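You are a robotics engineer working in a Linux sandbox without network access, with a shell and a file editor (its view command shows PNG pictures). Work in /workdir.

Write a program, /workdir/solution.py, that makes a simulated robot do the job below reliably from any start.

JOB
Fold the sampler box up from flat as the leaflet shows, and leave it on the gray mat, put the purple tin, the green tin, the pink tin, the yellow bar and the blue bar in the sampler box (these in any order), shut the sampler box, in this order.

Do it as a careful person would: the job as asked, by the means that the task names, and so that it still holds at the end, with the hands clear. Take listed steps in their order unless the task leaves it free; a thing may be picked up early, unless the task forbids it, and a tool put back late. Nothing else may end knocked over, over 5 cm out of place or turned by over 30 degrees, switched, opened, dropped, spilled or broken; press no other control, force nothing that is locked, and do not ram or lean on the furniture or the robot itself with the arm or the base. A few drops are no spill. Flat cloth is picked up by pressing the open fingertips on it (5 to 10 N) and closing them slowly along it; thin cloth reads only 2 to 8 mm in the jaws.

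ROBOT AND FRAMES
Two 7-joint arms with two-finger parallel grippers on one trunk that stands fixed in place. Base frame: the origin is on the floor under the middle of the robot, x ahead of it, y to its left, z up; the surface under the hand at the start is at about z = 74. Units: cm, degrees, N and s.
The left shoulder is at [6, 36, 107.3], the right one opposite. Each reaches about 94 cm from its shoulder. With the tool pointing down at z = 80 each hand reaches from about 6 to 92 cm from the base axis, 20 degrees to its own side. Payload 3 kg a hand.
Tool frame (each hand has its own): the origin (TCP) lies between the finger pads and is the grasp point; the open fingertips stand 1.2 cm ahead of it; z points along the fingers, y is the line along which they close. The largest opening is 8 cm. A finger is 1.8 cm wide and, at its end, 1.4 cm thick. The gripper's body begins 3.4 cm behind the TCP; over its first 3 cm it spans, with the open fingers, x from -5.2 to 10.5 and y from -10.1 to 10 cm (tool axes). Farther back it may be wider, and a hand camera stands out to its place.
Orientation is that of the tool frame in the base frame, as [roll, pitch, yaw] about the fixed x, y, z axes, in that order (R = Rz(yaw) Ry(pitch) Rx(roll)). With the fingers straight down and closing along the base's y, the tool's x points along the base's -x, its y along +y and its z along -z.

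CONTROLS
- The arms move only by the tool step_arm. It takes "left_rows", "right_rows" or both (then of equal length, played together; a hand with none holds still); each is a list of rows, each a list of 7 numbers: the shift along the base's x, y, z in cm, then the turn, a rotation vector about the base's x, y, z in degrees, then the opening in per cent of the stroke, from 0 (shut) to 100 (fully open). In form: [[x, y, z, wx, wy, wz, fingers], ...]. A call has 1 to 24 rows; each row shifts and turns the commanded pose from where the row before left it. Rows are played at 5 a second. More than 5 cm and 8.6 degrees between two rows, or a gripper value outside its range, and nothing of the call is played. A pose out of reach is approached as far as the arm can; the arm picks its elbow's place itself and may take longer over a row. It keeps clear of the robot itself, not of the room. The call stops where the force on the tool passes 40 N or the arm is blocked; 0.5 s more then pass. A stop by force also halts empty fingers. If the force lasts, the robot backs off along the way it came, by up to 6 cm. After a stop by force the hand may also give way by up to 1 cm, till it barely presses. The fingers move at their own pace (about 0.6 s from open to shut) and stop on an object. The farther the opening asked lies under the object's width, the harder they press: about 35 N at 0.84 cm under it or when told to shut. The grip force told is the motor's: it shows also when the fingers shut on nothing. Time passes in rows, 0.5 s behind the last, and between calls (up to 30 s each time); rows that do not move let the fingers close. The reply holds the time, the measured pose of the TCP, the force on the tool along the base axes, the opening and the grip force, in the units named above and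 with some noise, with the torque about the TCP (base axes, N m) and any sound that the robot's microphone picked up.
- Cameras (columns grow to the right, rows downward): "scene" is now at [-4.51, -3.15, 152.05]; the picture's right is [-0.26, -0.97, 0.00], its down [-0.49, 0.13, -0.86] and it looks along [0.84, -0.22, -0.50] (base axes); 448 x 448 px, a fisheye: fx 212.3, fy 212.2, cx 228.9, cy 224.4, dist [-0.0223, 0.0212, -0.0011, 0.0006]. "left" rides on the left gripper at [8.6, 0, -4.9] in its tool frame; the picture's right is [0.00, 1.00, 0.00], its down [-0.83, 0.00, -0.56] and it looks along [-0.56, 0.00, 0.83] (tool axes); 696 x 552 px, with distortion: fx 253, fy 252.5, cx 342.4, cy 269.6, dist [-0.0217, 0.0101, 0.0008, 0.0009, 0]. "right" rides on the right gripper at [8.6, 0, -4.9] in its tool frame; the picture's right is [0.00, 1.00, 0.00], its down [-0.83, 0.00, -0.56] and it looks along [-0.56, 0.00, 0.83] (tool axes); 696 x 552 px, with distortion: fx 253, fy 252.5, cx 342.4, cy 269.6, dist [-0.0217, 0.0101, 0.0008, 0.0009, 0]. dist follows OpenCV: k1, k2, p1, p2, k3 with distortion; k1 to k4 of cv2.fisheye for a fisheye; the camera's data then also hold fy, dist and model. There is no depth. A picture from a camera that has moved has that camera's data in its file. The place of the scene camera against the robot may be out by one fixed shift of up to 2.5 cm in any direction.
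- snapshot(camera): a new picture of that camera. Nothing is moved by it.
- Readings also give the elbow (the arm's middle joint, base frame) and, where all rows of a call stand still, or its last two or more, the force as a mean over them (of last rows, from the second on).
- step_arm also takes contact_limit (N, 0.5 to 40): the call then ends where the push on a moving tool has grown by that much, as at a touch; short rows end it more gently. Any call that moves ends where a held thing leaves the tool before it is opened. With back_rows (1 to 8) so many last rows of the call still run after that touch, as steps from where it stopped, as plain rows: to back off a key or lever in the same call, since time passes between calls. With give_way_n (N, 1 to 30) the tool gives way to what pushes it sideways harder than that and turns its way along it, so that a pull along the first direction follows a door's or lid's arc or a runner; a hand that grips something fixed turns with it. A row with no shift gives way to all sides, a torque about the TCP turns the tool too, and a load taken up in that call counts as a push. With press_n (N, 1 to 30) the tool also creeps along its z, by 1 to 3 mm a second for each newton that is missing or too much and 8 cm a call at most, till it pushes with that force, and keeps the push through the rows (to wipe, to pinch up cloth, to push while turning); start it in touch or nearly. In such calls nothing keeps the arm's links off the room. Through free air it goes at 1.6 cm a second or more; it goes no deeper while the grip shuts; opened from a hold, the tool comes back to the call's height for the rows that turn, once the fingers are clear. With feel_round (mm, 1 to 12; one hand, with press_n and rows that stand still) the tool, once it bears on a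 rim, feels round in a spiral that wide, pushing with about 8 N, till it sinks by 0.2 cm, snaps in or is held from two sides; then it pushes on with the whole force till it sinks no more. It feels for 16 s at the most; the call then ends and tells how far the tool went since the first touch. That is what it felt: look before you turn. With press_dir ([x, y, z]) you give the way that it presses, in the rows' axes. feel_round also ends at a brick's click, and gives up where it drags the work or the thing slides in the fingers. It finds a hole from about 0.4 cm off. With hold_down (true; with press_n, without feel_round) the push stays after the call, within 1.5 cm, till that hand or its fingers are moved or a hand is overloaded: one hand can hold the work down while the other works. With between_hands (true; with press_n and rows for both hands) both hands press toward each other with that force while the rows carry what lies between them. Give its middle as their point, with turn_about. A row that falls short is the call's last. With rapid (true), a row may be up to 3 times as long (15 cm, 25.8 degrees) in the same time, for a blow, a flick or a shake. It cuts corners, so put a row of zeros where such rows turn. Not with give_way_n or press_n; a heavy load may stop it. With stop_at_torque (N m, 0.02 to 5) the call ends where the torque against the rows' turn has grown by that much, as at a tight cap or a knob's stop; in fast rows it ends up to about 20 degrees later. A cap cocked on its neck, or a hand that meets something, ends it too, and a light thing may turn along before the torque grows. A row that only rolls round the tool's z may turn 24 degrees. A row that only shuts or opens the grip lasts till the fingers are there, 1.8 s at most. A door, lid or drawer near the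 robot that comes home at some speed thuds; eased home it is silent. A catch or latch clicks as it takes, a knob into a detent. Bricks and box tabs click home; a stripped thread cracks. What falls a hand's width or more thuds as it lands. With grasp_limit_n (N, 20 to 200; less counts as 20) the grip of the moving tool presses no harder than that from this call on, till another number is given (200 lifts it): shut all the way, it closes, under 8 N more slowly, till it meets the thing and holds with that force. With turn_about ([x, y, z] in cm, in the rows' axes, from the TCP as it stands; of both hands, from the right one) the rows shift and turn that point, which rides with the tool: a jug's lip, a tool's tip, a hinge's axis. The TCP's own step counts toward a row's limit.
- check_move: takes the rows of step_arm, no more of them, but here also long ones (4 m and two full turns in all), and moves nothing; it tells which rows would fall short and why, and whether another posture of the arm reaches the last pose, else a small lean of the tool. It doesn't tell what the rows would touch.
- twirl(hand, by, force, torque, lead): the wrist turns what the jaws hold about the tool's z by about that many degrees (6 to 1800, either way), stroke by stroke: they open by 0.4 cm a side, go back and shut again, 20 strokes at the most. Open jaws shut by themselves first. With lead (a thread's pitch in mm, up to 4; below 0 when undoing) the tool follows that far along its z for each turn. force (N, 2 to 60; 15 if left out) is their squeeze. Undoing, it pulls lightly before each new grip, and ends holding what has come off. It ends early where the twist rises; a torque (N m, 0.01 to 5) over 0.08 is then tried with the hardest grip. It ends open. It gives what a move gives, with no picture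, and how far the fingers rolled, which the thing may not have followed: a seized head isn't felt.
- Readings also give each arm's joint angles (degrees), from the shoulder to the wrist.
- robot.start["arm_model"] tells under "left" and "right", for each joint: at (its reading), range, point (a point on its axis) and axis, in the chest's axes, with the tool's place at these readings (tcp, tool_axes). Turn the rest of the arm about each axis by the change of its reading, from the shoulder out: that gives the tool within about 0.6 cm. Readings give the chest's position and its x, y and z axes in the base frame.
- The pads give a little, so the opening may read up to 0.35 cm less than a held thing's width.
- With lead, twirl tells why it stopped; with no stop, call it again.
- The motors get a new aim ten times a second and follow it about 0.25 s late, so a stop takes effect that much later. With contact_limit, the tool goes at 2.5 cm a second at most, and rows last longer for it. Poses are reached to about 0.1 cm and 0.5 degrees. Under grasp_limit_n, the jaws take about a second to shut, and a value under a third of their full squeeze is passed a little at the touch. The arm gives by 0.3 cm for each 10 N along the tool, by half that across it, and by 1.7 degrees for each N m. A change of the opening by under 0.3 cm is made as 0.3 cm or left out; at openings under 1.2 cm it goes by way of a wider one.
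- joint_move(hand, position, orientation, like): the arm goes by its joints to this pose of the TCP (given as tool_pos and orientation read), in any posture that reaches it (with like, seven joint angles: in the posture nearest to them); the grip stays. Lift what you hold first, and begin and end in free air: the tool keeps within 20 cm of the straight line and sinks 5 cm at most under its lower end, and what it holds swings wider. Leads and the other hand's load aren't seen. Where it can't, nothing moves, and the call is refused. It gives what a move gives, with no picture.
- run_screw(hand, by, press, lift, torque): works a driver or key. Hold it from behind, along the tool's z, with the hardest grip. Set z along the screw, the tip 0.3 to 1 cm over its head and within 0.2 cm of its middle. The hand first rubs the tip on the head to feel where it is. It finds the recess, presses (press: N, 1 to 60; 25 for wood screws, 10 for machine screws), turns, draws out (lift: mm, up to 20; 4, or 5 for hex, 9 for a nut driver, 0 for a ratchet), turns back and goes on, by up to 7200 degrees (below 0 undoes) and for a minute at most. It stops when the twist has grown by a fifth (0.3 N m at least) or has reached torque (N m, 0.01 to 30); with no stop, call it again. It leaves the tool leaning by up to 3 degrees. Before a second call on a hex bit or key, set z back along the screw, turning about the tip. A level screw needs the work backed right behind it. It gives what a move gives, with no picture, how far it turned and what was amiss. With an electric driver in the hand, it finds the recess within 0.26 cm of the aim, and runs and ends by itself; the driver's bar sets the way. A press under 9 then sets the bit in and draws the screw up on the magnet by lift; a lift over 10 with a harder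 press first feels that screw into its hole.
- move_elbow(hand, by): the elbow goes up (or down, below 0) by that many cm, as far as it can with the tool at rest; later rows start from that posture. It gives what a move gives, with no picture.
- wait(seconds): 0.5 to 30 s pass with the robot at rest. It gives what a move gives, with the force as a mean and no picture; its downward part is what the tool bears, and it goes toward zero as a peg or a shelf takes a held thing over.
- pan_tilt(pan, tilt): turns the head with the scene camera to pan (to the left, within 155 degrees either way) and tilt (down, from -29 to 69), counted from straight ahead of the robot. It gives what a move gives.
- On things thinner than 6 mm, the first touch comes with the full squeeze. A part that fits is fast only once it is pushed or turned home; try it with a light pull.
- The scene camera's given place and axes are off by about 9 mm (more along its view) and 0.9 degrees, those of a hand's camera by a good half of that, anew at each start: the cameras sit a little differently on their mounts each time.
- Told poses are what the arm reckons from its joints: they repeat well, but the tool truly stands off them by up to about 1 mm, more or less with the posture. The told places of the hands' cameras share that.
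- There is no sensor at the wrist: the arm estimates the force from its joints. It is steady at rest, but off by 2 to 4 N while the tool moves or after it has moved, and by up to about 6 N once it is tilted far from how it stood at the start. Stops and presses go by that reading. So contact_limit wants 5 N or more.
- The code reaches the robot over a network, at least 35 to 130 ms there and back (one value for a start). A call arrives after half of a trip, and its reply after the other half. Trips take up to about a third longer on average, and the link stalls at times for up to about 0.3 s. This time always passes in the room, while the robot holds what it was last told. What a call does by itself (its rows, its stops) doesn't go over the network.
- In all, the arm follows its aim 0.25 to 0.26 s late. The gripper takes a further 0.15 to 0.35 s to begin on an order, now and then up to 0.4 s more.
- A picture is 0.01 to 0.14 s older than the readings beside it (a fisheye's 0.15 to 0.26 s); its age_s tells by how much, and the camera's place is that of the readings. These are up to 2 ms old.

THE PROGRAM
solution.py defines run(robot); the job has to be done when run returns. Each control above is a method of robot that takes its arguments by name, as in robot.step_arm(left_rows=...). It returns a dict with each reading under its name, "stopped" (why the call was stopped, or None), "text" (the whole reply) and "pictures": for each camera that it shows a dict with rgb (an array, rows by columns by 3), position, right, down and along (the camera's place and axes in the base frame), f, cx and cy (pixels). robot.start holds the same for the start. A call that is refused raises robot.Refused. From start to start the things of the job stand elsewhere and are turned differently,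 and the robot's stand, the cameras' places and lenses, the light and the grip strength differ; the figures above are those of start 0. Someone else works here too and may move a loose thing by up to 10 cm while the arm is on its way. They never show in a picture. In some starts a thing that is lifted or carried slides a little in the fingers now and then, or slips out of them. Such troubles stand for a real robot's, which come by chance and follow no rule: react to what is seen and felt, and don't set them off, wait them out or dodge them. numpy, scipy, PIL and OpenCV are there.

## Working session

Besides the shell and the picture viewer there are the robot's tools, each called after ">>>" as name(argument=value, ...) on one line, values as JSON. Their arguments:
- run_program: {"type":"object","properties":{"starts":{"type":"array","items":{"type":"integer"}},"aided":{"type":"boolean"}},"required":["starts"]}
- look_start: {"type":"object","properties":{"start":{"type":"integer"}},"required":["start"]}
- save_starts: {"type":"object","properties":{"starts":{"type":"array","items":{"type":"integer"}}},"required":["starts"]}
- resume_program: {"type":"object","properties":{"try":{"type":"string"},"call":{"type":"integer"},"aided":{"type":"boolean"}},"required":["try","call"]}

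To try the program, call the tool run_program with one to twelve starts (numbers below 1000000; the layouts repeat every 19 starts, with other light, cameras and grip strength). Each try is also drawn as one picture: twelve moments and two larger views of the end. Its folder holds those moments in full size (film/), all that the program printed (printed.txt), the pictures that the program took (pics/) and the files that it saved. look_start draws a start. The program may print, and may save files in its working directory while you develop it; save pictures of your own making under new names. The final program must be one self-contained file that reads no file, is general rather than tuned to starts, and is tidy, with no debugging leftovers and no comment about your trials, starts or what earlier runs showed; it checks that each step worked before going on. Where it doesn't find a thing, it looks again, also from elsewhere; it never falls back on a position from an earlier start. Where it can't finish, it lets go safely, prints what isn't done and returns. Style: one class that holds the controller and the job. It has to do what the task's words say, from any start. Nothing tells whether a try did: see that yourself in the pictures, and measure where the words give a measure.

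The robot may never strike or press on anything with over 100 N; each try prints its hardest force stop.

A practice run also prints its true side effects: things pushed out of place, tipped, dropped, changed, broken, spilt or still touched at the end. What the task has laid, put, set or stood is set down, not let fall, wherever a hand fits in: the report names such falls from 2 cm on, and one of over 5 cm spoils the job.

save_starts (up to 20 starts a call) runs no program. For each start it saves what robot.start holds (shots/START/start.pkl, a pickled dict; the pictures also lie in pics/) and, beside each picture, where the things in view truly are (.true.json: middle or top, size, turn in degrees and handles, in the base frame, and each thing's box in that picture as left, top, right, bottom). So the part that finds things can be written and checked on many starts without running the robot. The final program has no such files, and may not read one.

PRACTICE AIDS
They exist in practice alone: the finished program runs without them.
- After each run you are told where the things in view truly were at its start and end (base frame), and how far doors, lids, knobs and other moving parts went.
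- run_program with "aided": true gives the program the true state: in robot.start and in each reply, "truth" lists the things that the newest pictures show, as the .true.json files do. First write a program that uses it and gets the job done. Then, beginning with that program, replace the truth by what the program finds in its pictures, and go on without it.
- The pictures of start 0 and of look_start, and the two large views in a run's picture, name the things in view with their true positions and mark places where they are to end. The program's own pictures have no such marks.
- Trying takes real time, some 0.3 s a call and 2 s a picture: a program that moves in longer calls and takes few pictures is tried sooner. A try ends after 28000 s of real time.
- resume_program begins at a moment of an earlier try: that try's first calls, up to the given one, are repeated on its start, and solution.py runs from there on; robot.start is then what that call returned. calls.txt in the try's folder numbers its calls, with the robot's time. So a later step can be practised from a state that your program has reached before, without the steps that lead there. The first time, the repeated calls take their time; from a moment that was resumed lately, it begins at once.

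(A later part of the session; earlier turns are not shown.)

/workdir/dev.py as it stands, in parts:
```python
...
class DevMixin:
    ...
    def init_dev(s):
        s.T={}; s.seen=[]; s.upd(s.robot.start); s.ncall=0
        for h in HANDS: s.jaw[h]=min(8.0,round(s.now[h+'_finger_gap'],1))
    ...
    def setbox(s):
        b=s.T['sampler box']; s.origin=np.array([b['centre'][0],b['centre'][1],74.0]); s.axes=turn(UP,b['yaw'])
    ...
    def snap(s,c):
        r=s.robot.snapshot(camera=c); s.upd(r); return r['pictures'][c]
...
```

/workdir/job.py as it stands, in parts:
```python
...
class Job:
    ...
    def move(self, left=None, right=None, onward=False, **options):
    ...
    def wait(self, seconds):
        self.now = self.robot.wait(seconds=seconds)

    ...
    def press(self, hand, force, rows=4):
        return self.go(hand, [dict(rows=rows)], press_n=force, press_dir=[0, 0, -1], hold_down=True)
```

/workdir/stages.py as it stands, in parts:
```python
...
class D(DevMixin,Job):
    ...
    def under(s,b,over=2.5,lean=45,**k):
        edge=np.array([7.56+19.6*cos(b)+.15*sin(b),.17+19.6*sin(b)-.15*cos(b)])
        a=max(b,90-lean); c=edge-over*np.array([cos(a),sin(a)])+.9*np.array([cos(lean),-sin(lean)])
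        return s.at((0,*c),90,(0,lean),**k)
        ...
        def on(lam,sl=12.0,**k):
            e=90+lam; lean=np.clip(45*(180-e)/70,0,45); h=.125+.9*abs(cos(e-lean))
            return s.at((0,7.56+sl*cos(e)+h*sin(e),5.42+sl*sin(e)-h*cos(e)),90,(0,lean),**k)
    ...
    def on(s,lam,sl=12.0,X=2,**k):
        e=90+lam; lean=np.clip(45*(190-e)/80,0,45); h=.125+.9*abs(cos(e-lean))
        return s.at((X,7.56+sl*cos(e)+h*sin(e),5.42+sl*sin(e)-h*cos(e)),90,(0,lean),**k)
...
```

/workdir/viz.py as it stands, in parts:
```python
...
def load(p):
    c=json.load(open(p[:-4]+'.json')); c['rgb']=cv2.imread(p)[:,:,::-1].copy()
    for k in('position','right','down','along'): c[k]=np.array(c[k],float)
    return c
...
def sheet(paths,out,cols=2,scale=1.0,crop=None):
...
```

View /workdir/pics/bl020.png

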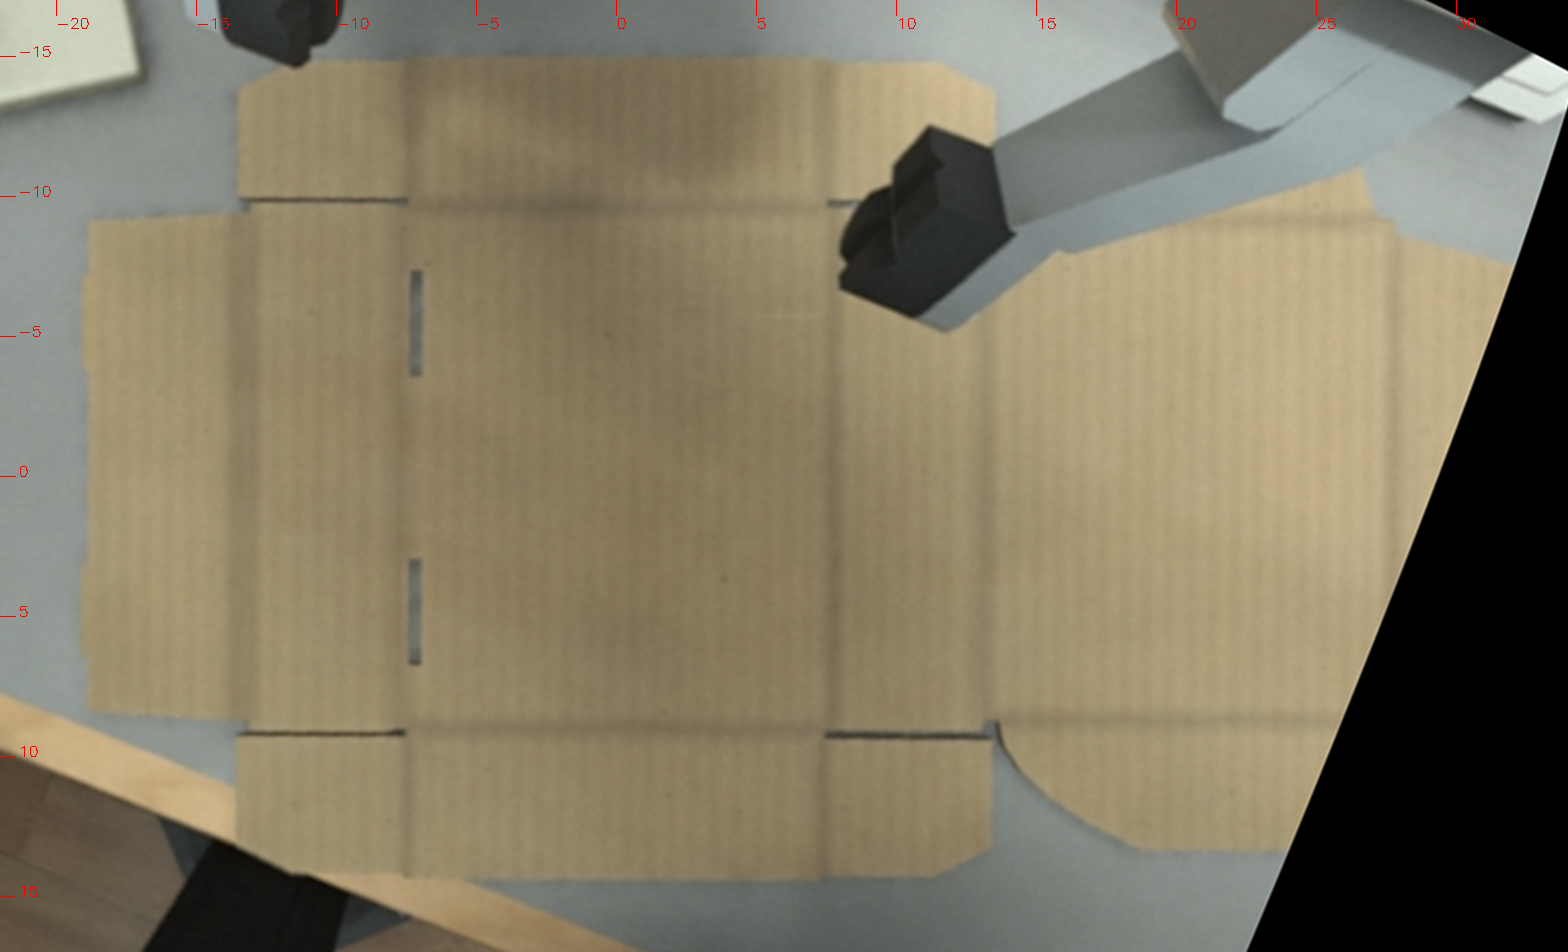

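View /workdir/pics/leaf015.png

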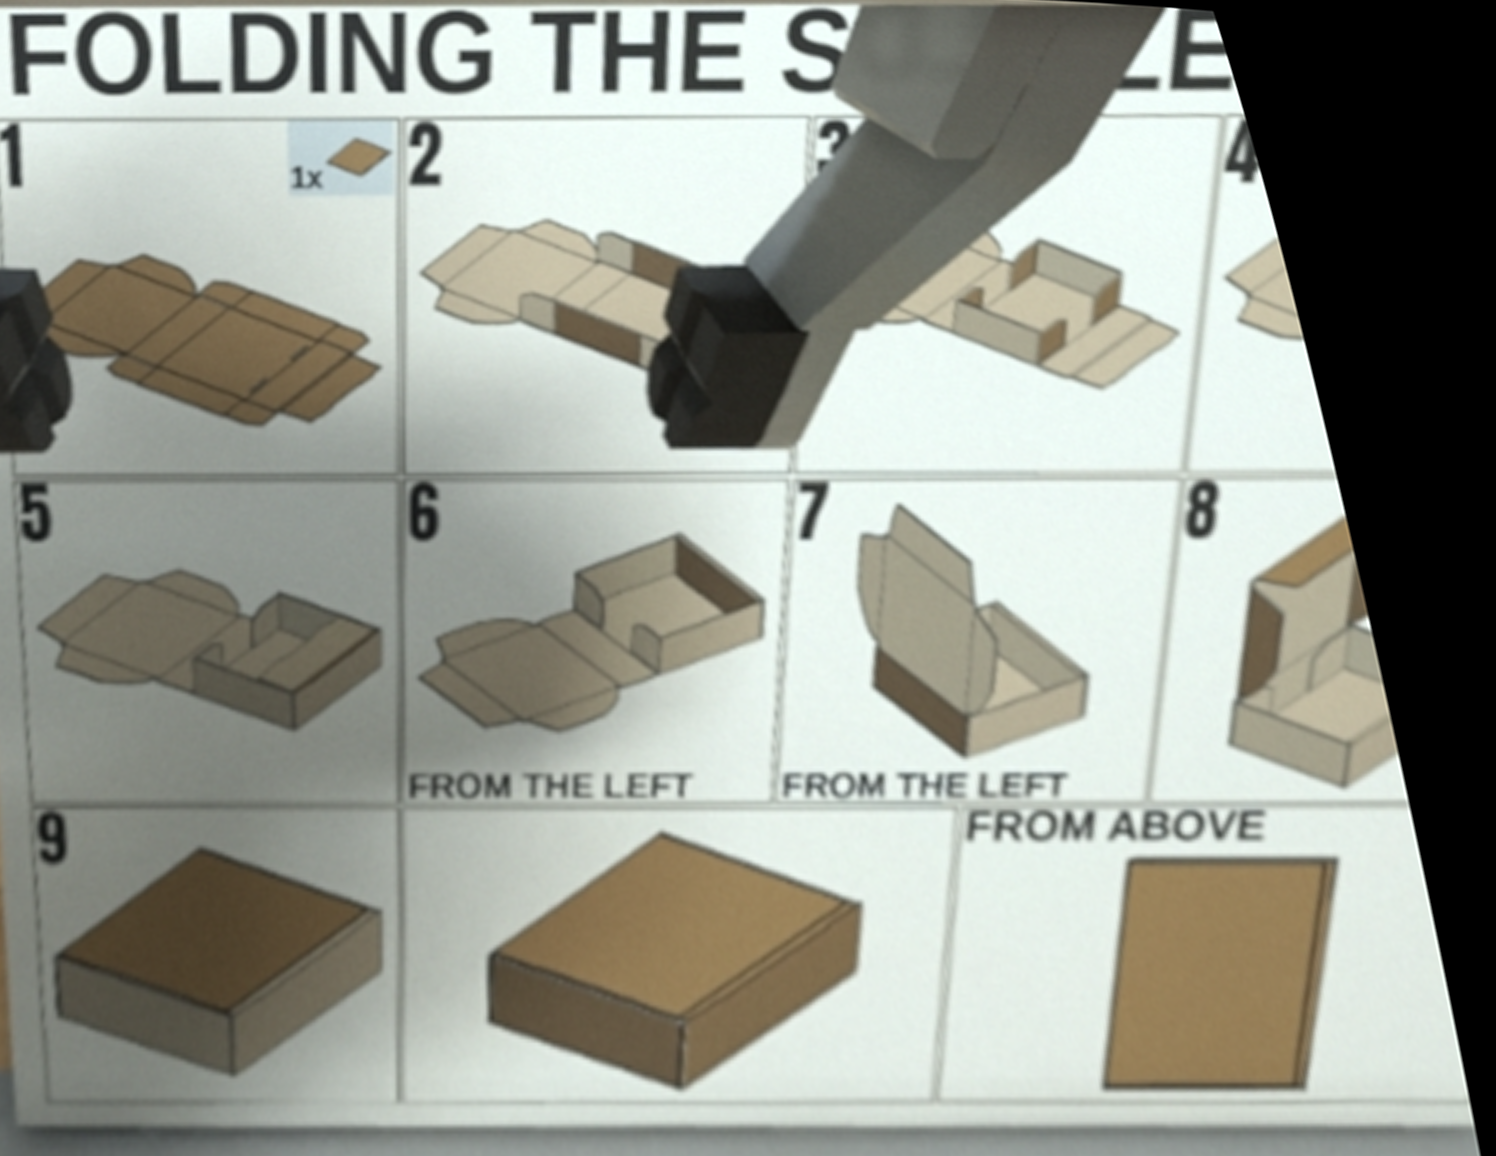

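```bash
cd /workdir && cat runs/040_start8/printed.txt; ls runs/040_start8/pics runs/040_start8/film; sed -n 1,200p runs/040_start8/solution.py
```

```text
end t=325 box 0.0 0.0 0.2 y182 t0| L -1.9 16.8 0.8 F 3 -6 26 g8.0 | R 5.5 25.5 1.3 F 2 5 4 g0.0 | BW=-0 LW=97 LID=0 FL=150 RW=97
rel t=329 box 0.0 0.0 0.2 y182 t0| L -1.9 16.8 0.8 F 1 -4 25 g8.0 | R 5.6 30.1 7.9 F 0 1 -1 g0.0 | BW=-0 LW=97 LID=0 FL=82 RW=97
back t=347 box -0.2 0.0 0.2 y182 t1| R -0.1 5.8 17.3 F 2 1 2 g2.0 | BW=91 LID=10 FL=82
hold t=358 box -0.0 -0.4 0.2 y182 t0| L -4.0 -7.7 5.6 F 3 0 18 g0.0 | R 0.0 23.0 8.4 F 1 2 1 g0.0 | BW=31? LW=97 LID=0 FL=82 RW=97
62 t=362 box -0.0 -0.4 0.2 y182 t0| L -4.0 -7.7 5.6 F 3 0 18 g0.0 | R 2.0 -2.7 11.7 F 0 2 2 g0.0 | BW=31? LW=97 LID=58 FL=82 RW=97
off t=363 box -0.0 -0.5 0.2 y182 t0| L -3.9 -10.6 5.9 F -3 2 0 g0.0 | R 1.9 -2.7 11.7 F 1 2 2 g0.0 | BW=31? LW=97 LID=58 FL=82 RW=97
73 t=364 box 0.1 -0.7 0.2 y182 t0| L -3.9 -10.5 5.8 F -3 3 1 g0.0 | R 2.0 -3.7 9.8 F 1 1 1 g0.0 | BW=31? LW=97 LID=68 FL=82 RW=97
in t=367 box 0.5 -0.6 0.2 y177 t0| L -3.9 -7.0 6.4 F -1 1 0 g0.0 | R 2.0 -3.6 9.8 F 2 1 0 g0.0 | BW=31? LW=97 LID=68 FL=111 RW=97
80 t=368 box 0.8 -0.6 0.2 y173 t0| L -4.0 -7.3 6.4 F -2 2 -0 g0.0 | R 2.0 -4.1 8.4 F 1 1 1 g0.0 | BW=31? LW=97 LID=75 FL=104 RW=97
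off t=370 box 0.8 -0.7 0.2 y172 t0| L -3.9 -12.1 8.0 F -3 3 1 g0.0 | R 2.0 -4.1 8.4 F 1 1 1 g0.0 | BW=90 LW=97 LID=76 FL=98 RW=97
85 t=371 box 0.9 -0.8 0.2 y172 t0| L -4.0 -12.1 8.0 F -3 3 1 g0.0 | R 2.0 -4.4 7.5 F 1 0 1 g0.0 | BW=89 LW=97 LID=81 FL=96 RW=97
90 t=373 box 0.9 -0.7 0.2 y172 t0| L -4.0 -12.1 8.0 F -3 3 1 g0.0 | R 2.0 -4.5 6.4 F 1 1 -0 g0.0 | BW=90 LW=97 LID=86 FL=93 RW=97
93 t=374 box 0.9 -0.8 0.2 y172 t0| L -4.0 -12.1 8.0 F -3 3 1 g0.0 | R 2.0 -4.6 5.8 F 0 2 1 g0.0 | BW=90 LW=97 LID=89 FL=91 RW=97
press t=377 box 0.9 -0.8 0.2 y172 t0| L -3.9 -12.1 8.0 F -3 3 1 g0.0 | R 1.9 -4.6 5.2 F 7 3 19 g0.0 | BW=91 LW=97 LID=92 FL=88 RW=97
free t=379 box 0.9 -0.8 0.2 y172 t0| L -4.0 -12.1 8.0 F -3 3 0 g0.0 | R 2.0 -4.5 14.2 F 1 0 -0 g0.0 | BW=87 LW=97 LID=84 FL=93 RW=97
later t=390 box 0.9 -0.8 0.2 y172 t0| L -4.0 -12.1 8.0 F -3 3 1 g0.0 | R 2.0 -4.5 14.2 F 1 0 -0 g0.0 | BW=87 LW=97 LID=84 FL=93 RW=97
runs/040_start8/film:
00_236s.png
01_250s.png
02_264s.png
03_278s.png
04_294s.png
05_310s.png
06_322s.png
07_340s.png
08_352s.png
09_371s.png
10_379s.png
11_390s.png

runs/040_start8/pics:
209_scene.json
209_scene.png
210_left.json
210_left.png
211_right.json
211_right.png
226_left.json
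226_left.png
227_scene.json
227_scene.png
233_left.json
233_left.png
235_left.json
235_left.png
238_left.json
238_left.png
244_left.json
244_left.png
246_scene.json
246_scene.png
247_right.json
247_right.png
249_right.json
249_right.png
import sys
sys.path.insert(0,'/workdir')
from stages import *
def run(robot):
    s=D(robot); s.init_dev(); s.snap('scene'); s.snap('left'); s.snap('right'); s.setbox()
    u=heading(90); H=np.array([5.5,27.06,0])
    arc=lambda a,r=3.3,**k: s.at(H+u*(r*cos(a)+.15*sin(a))+UP*(.17+r*sin(a)-.15*cos(a)),0,u[:2]*30*np.clip((a-84)/50,0,1),back=(-u,FINGER),**k)
    O=('BW','LID','FL','LW','RW')
    def st(t): s.st(t,only=O)
    s.go('right',[arc(a) for a in np.linspace(84,150,7)]); st('end'); s.wait(1)
    s.go('right',[arc(a) for a in np.linspace(135,60,5)]+[dict(by=UP*5)]); st('rel')
    s.go('left',[dict(by=UP*9,step=2)])
    s.raise_back()
    at=lambda y,z,**k: s.at((-4,y,z),-90,(0,-35),**k)
    s.move(left=[at(-7.7,10,gap=0),at(-7.7,6.6,step=2),at(-7.7,5.8,step=.4)],right=[s.under(30,-1,gap=0),s.under(33)])
    s.press('left',18); st('hold')
    s.go('right',[s.under(b,2.3) for b in np.linspace(40,96,10)]+[s.on(l) for l in (20,27,35,43,50,56,62)]); st(62)
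    s.go('left',[dict(by=UP*1.3,step=.7),at(-10.5,6.6,step=1.5)]); st('off')
    s.go('right',[s.on(l,step=.6) for l in (68,73)]); s.snap('left'); st(73)
    s.go('left',[at(-7.0,6.5,step=.6)]); s.snap('left'); st('in')
    s.move(right=[s.on(80,rows=4)],left=[at(-7.3,6.4,rows=4)]); st(80)
    s.go('left',[at(-12,8,step=1.5)]); s.snap('left'); st('off')
    for lam in (85,90,93):
        ok=s.go('right',[s.on(lam,step=.4)],onward=True,contact_limit=15); st(lam)
    s.go('right',[dict(rows=10)],press_n=20,press_dir=[0,0,-1]); st('press'); s.snap('left')
    s.go('right',[dict(by=UP*10,step=1.5)]); s.snap('scene'); s.snap('right'); st('free'); s.wait(10); s.snap('right'); st('later')
```

View /workdir/runs/041_start8/film.png

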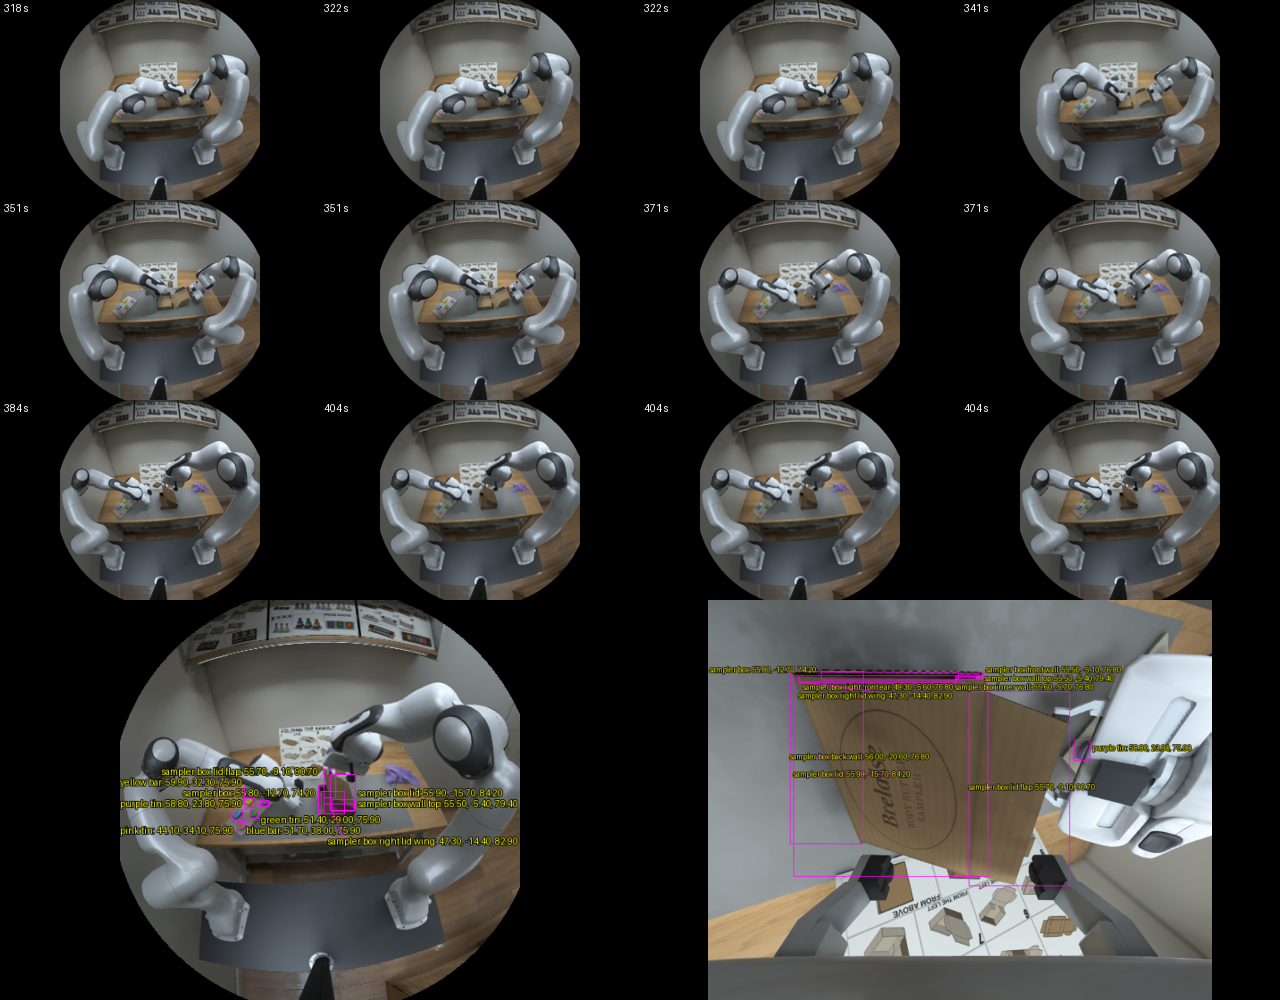

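```bash
cd /workdir && python3 - <<'E'
import json,glob
f=sorted(glob.glob('shots/8/pics/*.true.json'))[0]
d=json.load(open(f))
for t in (d if isinstance(d,list) else d['things']):
    if 'lid' in t['name'] or t['name']=='sampler box' or 'tin' in t['name']: print(t)
E
cat >> stages.py <<'E'
    def corner(s,delta,phi,r,q,gap=None,off=0,**k):
        d=np.array([-cos(delta),sin(delta)]); n=np.array([sin(delta),cos(delta)]); C=np.array([7.56,5.42])+14.25*d
        A=C+r*(d*cos(phi)-n*sin(phi))+.125*(d*sin(phi)+n*cos(phi)); B=C-q*d+.125*n
        g=np.linalg.norm(B-A); c=(B-A)/g; t=np.degrees(np.arctan2(c[1],c[0])); g=gap or g
        T=B-c*g/2+off*np.array([-c[1],c[0]])
        return s.at((0,*T),0,(0,-t),gap=g,ramp=True,**k)
    def shut(s,b0=28):
        O=('BW','LID','FL','LW','RW','LS','RS')
        def st(t): s.st(t,only=O)
        at=lambda y,z,**k: s.at((0,y,z),-90,(0,-45),**k)
        s.move(left=[at(-7.8,10,gap=8),at(-7.8,6.8,step=2),at(-7.8,6.1,step=.4)],right=[s.under(b0-2,-1,gap=0),s.under(b0+1)])
        s.press('left',15); st('hold')
        s.go('right',[s.under(b,2.3) for b in np.linspace(b0+8,96,10)]+[s.on(l,sl,X=0) for l,sl in ((20,11.5),(28,10.5),(36,9.5),(44,8.5),(52,7.5),(56,7.5))]); st(56)
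        s.go('left',[dict(by=UP*1.3,step=.7),at(-16,9,step=2),s.at((0,-17,16),-45,(0,-25)),s.corner(34,50,3.2,3,off=4)]); s.snap('left'); st('over')
        s.go('left',[s.corner(30,55,3,3,step=1)]); s.snap('left'); st('taken')
        back=lambda y,z,**k: s.at((0,y+.74,z-.52),90,(0,35),**k)
        s.go('right',[dict(by=s.axes@[0,3,1],step=1.5),back(10,7,gap=8),back(9,4.7,step=1.5),back(7.7,4.7,step=.5)]); st('back')
        s.go('left',[s.corner(26,75,2.6,3.2,rows=3),s.corner(24,90,2.3,3.5,rows=3),s.corner(24,104,2.2,3.5,rows=3),dict(rows=2)]); s.snap('left'); st('in')
        s.go('left',[s.corner(18,103,2.1,3.5,rows=3),s.corner(13,101,2.0,3.5,rows=3)]); s.snap('left'); st(77)
        s.go('left',[s.corner(11,70,2.0,3.5,gap=8,rows=8)]); s.snap('left'); st('open')
        s.go('left',[s.corner(d,70,2.0,3.5,gap=8,rows=2) for d in (7,3,0,-2)],contact_limit=20); s.snap('left'); st('down')
        s.wait(8); st('held')
        s.go('left',[dict(by=UP*8,step=1)]); s.snap('left'); s.snap('right'); st('left off')
        s.go('right',[dict(by=s.axes@[0,2,0],step=.5),dict(by=UP*10)]); s.snap('scene'); s.snap('right'); st('free'); s.wait(20); s.snap('right'); st('later')
E
cat > solution.py <<'E'
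import sys
sys.path.insert(0,'/workdir')
from stages import *
def run(robot):
    s=D(robot); s.init_dev(); s.snap('scene'); s.snap('left'); s.snap('right'); s.setbox()
    s.shut()
E
```

```text
{'name': 'sampler box', 'centre': [58.5, -7.8, 74.2], 'size': [18.2, 15.1, 0.2], 'yaw': 174.0, 'tilt': 0, 'foot_top_z': [74.0, 74.3], 'box': [-20, 157, 123, 285]}
{'name': 'purple tin', 'centre': [58.8, 23.8, 75.9], 'size': [4.2, 4.2, 1.8], 'yaw': -125.0, 'tilt': 0, 'foot_top_z': [75.0, 76.8], 'box': [244, 221, 278, 253]}
{'name': 'green tin', 'centre': [51.4, 29.0, 75.9], 'size': [4.2, 4.2, 1.8], 'yaw': -125.0, 'tilt': 0, 'foot_top_z': [75.0, 76.8], 'box': [275, 163, 312, 202]}
{'name': 'pink tin', 'centre': [44.1, 34.1, 75.9], 'size': [4.2, 4.2, 1.8], 'yaw': -125.0, 'tilt': 0, 'foot_top_z': [75.0, 76.8], 'box': [316, 86, 357, 135]}
{'name': 'sampler box lid', 'centre': [56.2, -27.6, 74.2], 'moves': 'turns', 'axis': [-0.99, 0.11, 0.0], 'pivot': [57.0, -20.5, 74.2], 'now': 0.0, 'shut_open': [90.0, 0.0]}
```

>>> resume_program(try="041_start8", call=178, aided=true)

```text
start 8: the program ran to its end; ended at 411 s after 28 calls; force stops 1, the hardest at 50 N; side effects: none; picture: runs/042_start8/film.png
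truly, at the start (base frame, cm): sampler box middle [58.5, -7.8, 74.2], turned 174.0 degrees; gray mat top [57.1, -6.0, 74.0], turned -90.0 degrees; purple tin middle [58.8, 23.8, 75.9], turned -125.0 degrees; sampler box inside top [58.5, -7.9, 74.3], turned 174.0 degrees; green tin middle [51.4, 29.0, 75.9], turned -125.0 degrees; pink tin middle [44.1, 34.1, 75.9], turned -125.0 degrees; yellow bar middle [59.9, 32.3, 75.9], turned -125.0 degrees; blue bar middle [51.7, 38.0, 75.9], turned -125.0 degrees; cream prep board middle [53.6, 32.0, 74.5], turned -125.0 degrees; sampler box back wall middle [57.3, -17.9, 74.2], turned to -0.0 degrees (shut 90.0, open 0.0); sampler box right side middle [46.8, -6.4, 74.2], turned to -0.0 degrees (shut 90.0, open 0.0); sampler box right back ear middle [45.7, -16.5, 74.2], turned to 0.0 degrees (shut 90.0, open 0.0); sampler box left side middle [70.2, -9.1, 74.2], turned to -0.0 degrees (shut 90.0, open 0.0); sampler box front wall middle [59.6, 2.4, 74.2], turned to -0.0 degrees (shut 90.0, open 0.0); sampler box left back ear middle [69.0, -19.2, 74.2], turned to 0.0 degrees (shut 90.0, open 0.0); sampler box lid middle [56.2, -27.6, 74.2], turned to 0.0 degrees (shut 90.0, open 0.0)
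truly, at the end (base frame, cm): sampler box middle [57.6, -2.5, 74.2], turned 178.0 degrees; gray mat top [57.1, -6.0, 74.0], turned -90.0 degrees; purple tin middle [58.8, 23.8, 75.9], turned -125.0 degrees; sampler box inside top [57.6, -2.7, 74.3], turned 178.0 degrees; green tin middle [51.4, 29.0, 75.9], turned -125.0 degrees; pink tin middle [44.1, 34.1, 75.9], turned -125.0 degrees; yellow bar middle [59.9, 32.3, 75.9], turned -125.0 degrees; blue bar middle [51.7, 38.0, 75.9], turned -125.0 degrees; sampler box lid flap middle [57.2, -16.9, 92.9], turned to 63.4 degrees (shut 90.0, open 0.0); sampler box lid middle [57.3, -16.1, 84.6], turned to 25.8 degrees (shut 90.0, open 0.0); sampler box right lid wing middle [48.8, -14.1, 85.6], turned to 96.8 degrees (shut 90.0, open 0.0); sampler box wall top middle [57.8, 4.8, 79.4], turned to 92.4 degrees (shut 90.0, open 0.0); sampler box left lid wing middle [65.8, -14.6, 85.6], turned to 96.9 degrees (shut 90.0, open 0.0); sampler box right side middle [48.5, -2.3, 76.8], turned to 89.4 degrees (shut 90.0, open 0.0); sampler box inner wall middle [57.8, 4.4, 76.8], turned to 86.8 degrees (shut 90.0, open 0.0); sampler box front wall middle [57.8, 5.1, 76.8], turned to 89.5 degrees (shut 90.0, open 0.0)
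truly, parts that move: sampler box back wall turns from 90 (shut) to 0 (open) degrees: -0 at the start, -2.6 to 90.6 on the way, 45.1 at the end; sampler box right side turns from 90 (shut) to 0 (open) degrees: -0 at the start, -0 to 89.4 on the way, 89.4 at the end; sampler box right back ear turns from 90 (shut) to 0 (open) degrees: 0 at the start, 0 to 95.7 on the way, 95.2 at the end; sampler box left side turns from 90 (shut) to 0 (open) degrees: -0 at the start, -0 to 89.2 on the way, 89.2 at the end; sampler box front wall turns from 90 (shut) to 0 (open) degrees: -0 at the start, -0 to 90.5 on the way, 89.5 at the end; sampler box left back ear turns from 90 (shut) to 0 (open) degrees: 0 at the start, 0 to 94.3 on the way, 94.1 at the end; sampler box lid turns from 90 (shut) to 0 (open) degrees: 0 at the start, -0.9 to 54.2 on the way, 25.8 at the end; sampler box lid flap turns from 90 (shut) to 0 (open) degrees: 72.9 at the start, 60.5 to 122 on the way, 63.4 at the end
 -0.1 -7.8 5.5 F -2 -0 12 g8.0 | R 0.0 23.7 7.1 F 1 0 1 g0.0 | BW=31? LW=97 LS=89 LID=-0 FL=61 RW=97 RS=89?
56 t=360 box -0.0 -0.2 0.2 y182 t0| L -0.1 -7.8 5.4 F -2 -2 14 g8.0 | R -0.0 1.7 10.1 F 1 2 2 g0.0 | BW=91 LW=97 LS=89? LID=52 FL=60 RW=97 RS=89?
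  !! hand clearance 0.0
  STOP stopped in row 9 (left hand): the arm was blocked; the commanded pose is now the measured one
over t=362 box -0.0 -0.5 0.2 y182 t0| L 0.1 -15.7 8.3 F -3 1 -2 g8.0 | R -0.1 1.6 10.2 F 1 1 1 g0.0 | BW=91 LW=97 LS=89? LID=51 FL=60 RW=97 RS=89?
  !! hand clearance 0.0
  STOP stopped in row 11 (left hand): the force on the tool passed its limit at 50 N (the readings are from after the stop); the commanded pose is now the measured one
  NOTE left hand out of reach, approached as far as the arm can: row 11 (row 11: the arm would meet the other arm; short by 0.5 cm and 4.0 degrees)
taken t=365 box -1.0 -0.4 0.2 y194 t0| L 0.3 -8.5 10.7 F -0 0 -1 g5.6 | R -1.2 3.5 11.0 F 2 4 7 g0.0 | BW=82 LW=97 LS=89? LID=52 FL=88 RW=97 RS=89?
back t=368 box -1.0 0.2 0.2 y190 t0| L 0.2 -8.8 11.0 F 1 -6 5 g5.6 | R 0.0 8.9 5.4 F 3 11 35 g8.0 | BW=91 LW=97? LS=89? LID=37 FL=106 RW=97 RS=89?
in t=371 box -2.5 -5.2 0.2 y179 t0| L 0.0 -4.0 9.2 F -2 3 -1 g3.9 | R 0.1 8.2 4.0 F 1 0 2 g8.0 | BW=52 LW=97? LS=89? LID=26 FL=106? RW=97 RS=89
77 t=373 box -2.5 -5.3 0.2 y179 t0| L 0.1 -4.7 7.3 F -2 3 -1 g3.9 | R 0.1 8.2 4.0 F 1 1 2 g8.0 | BW=52 LW=97? LS=89? LID=26 FL=106? RW=97? RS=89
open t=375 box -2.5 -5.4 0.2 y179 t0| L -0.1 -6.9 6.7 F -0 1 0 g8.0 | R 0.1 8.2 4.0 F 1 1 1 g8.0 | BW=51 LW=97? LS=89? LID=26 FL=106? RW=97? RS=89
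  STOP stopped in row 6 (left hand): the force on the tool changed by as much as was asked; the commanded pose now lies on the row's line, as far along as the tool got
down t=377 box -2.6 -6.9 0.2 y179 t0| L 0.1 -6.8 5.0 F -2 3 -0 g8.0 | R 0.1 8.2 4.0 F 1 2 0 g8.0 | BW=45 LW=97? LS=89? LID=26 FL=106? RW=97 RS=89
held t=386 box -2.6 -7.0 0.2 y178 t0| L 0.0 -6.9 5.0 F -2 2 -1 g8.0 | R 0.1 8.2 4.0 F 1 1 1 g8.0 | BW=45 LW=97? LS=89? LID=26 FL=106? RW=97 RS=89
left off t=388 box -2.6 -7.0 0.2 y178 t0| L 0.0 -6.9 12.9 F -3 0 -0 g8.0 | R 0.1 8.2 4.0 F 1 1 1 g8.0 | BW=45 LW=97 LS=89? LID=26 FL=106? RW=97 RS=89
free t=390 box -2.6 -7.0 0.2 y178 t0| L 0.1 -6.9 12.9 F -2 1 0 g8.0 | R 0.2 10.2 14.0 F 2 0 0 g8.0 | BW=45? LW=97 LS=89? LID=26 FL=63 RW=97 RS=89
later t=411 box -2.6 -7.0 0.2 y178 t0| L 0.0 -6.9 12.9 F -2 1 0 g8.0 | R 0.1 10.2 14.0 F 2 0 0 g8.0 | BW=45? LW=97 LS=89? LID=26 FL=63 RW=97 RS=89
```

```bash
cd /workdir && ls runs/042_start8/film runs/042_start8/pics; cat kin.py; python3 - <<'E'
from viz import *
import glob
sheet(sorted(glob.glob('runs/042_start8/pics/*_left.png'))[1:5],'pics/s.png',2,0.9)
E
```

```text
runs/042_start8/film:
00_318s.png
01_336s.png
02_336s.png
03_351s.png
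04_351s.png
05_351s.png
06_371s.png
07_371s.png
08_391s.png
09_411s.png
10_411s.png
11_411s.png

runs/042_start8/pics:
228_scene.json
228_scene.png
229_scene.json
229_scene.png
230_left.json
230_left.png
231_right.json
231_right.png
236_left.json
236_left.png
238_left.json
238_left.png
242_left.json
242_left.png
244_left.json
244_left.png
246_left.json
246_left.png
248_left.json
248_left.png
251_left.json
251_left.png
252_right.json
252_right.png
254_scene.json
254_scene.png
255_right.json
255_right.png
258_right.json
258_right.png
import numpy as np, pickle
from scipy.spatial.transform import Rotation as Rot
def rot(a,t):
    K=np.array([[0,-a[2],a[1]],[a[2],0,-a[0]],[-a[1],a[0],0]]); return np.eye(3)+np.sin(t)*K+(1-np.cos(t))*K@K
class Arm:
    def __init__(s,start,h):
        m=start['arm_model'][h]; c=np.array(start['chest position'])
        s.q0=np.array(m['at']); s.rng=np.array(m['range']); s.pt=np.array(m['point'])+c
        s.ax=np.array(m['axis']); s.ax/=np.linalg.norm(s.ax,axis=1)[:,None]; s.tcp=np.array(m['tcp'])+c; s.R0=np.array(m['tool_axes']).T
    def fk(s,q):
        R=np.eye(3); t=np.zeros(3); P=[];A=[]
        for i in range(7):
            p=R@s.pt[i]+t; a=R@s.ax[i]; P.append(p); A.append(a)
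            Q=rot(a,np.radians(q[i]-s.q0[i])); R=Q@R; t=Q@(t-p)+p
        return R@s.tcp+t,R@s.R0,np.array(P),np.array(A)
    def ik(s,p,R,q,it=100,mid=0.0):
        q=np.array(q,float); c=s.rng.mean(1); w=(s.rng[:,1]-s.rng[:,0])/2
        for k in range(it):
            p0,R0,P,A=s.fk(q); e=np.r_[p-p0,20*Rot.from_matrix(R@R0.T).as_rotvec()]
            J=np.vstack([np.cross(A,p0-P).T,20*A.T])
            Ji=J.T@np.linalg.inv(J@J.T+1.0*np.eye(6)); d=Ji@e
            if mid and k<it-10: u=(q-c)/w; d+=(np.eye(7)-np.linalg.pinv(J)@J)@(-mid*u**5/(w/100))
            d*=min(1,0.2/np.abs(d).max()+1e-12); q=np.clip(q+np.degrees(d),s.rng[:,0],s.rng[:,1])
            if not mid and np.linalg.norm(e)<0.02: break
        return q,np.linalg.norm(e)
    def margin(s,q): return np.minimum(q-s.rng[:,0],s.rng[:,1]-q)
START=pickle.load(open('/workdir/shots/0/start.pkl','rb'))
ARM={h:Arm(START,h) for h in('left','right')}
if __name__=='__main__':
    np.set_printoptions(precision=2,suppress=True)
    for h,q in(('left',[22.3, 51.2, 11.5, 93.9, 30.4, 28.7, 86.6]),('right',[16.1, 37.6, 4.4, 73.9, 8.6, 100.7, 19.4])):
        p,R,P,A=ARM[h].fk(q); print(p,Rot.from_matrix(R).as_euler('xyz',degrees=True),P[3],ARM[h].rng.T)
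```

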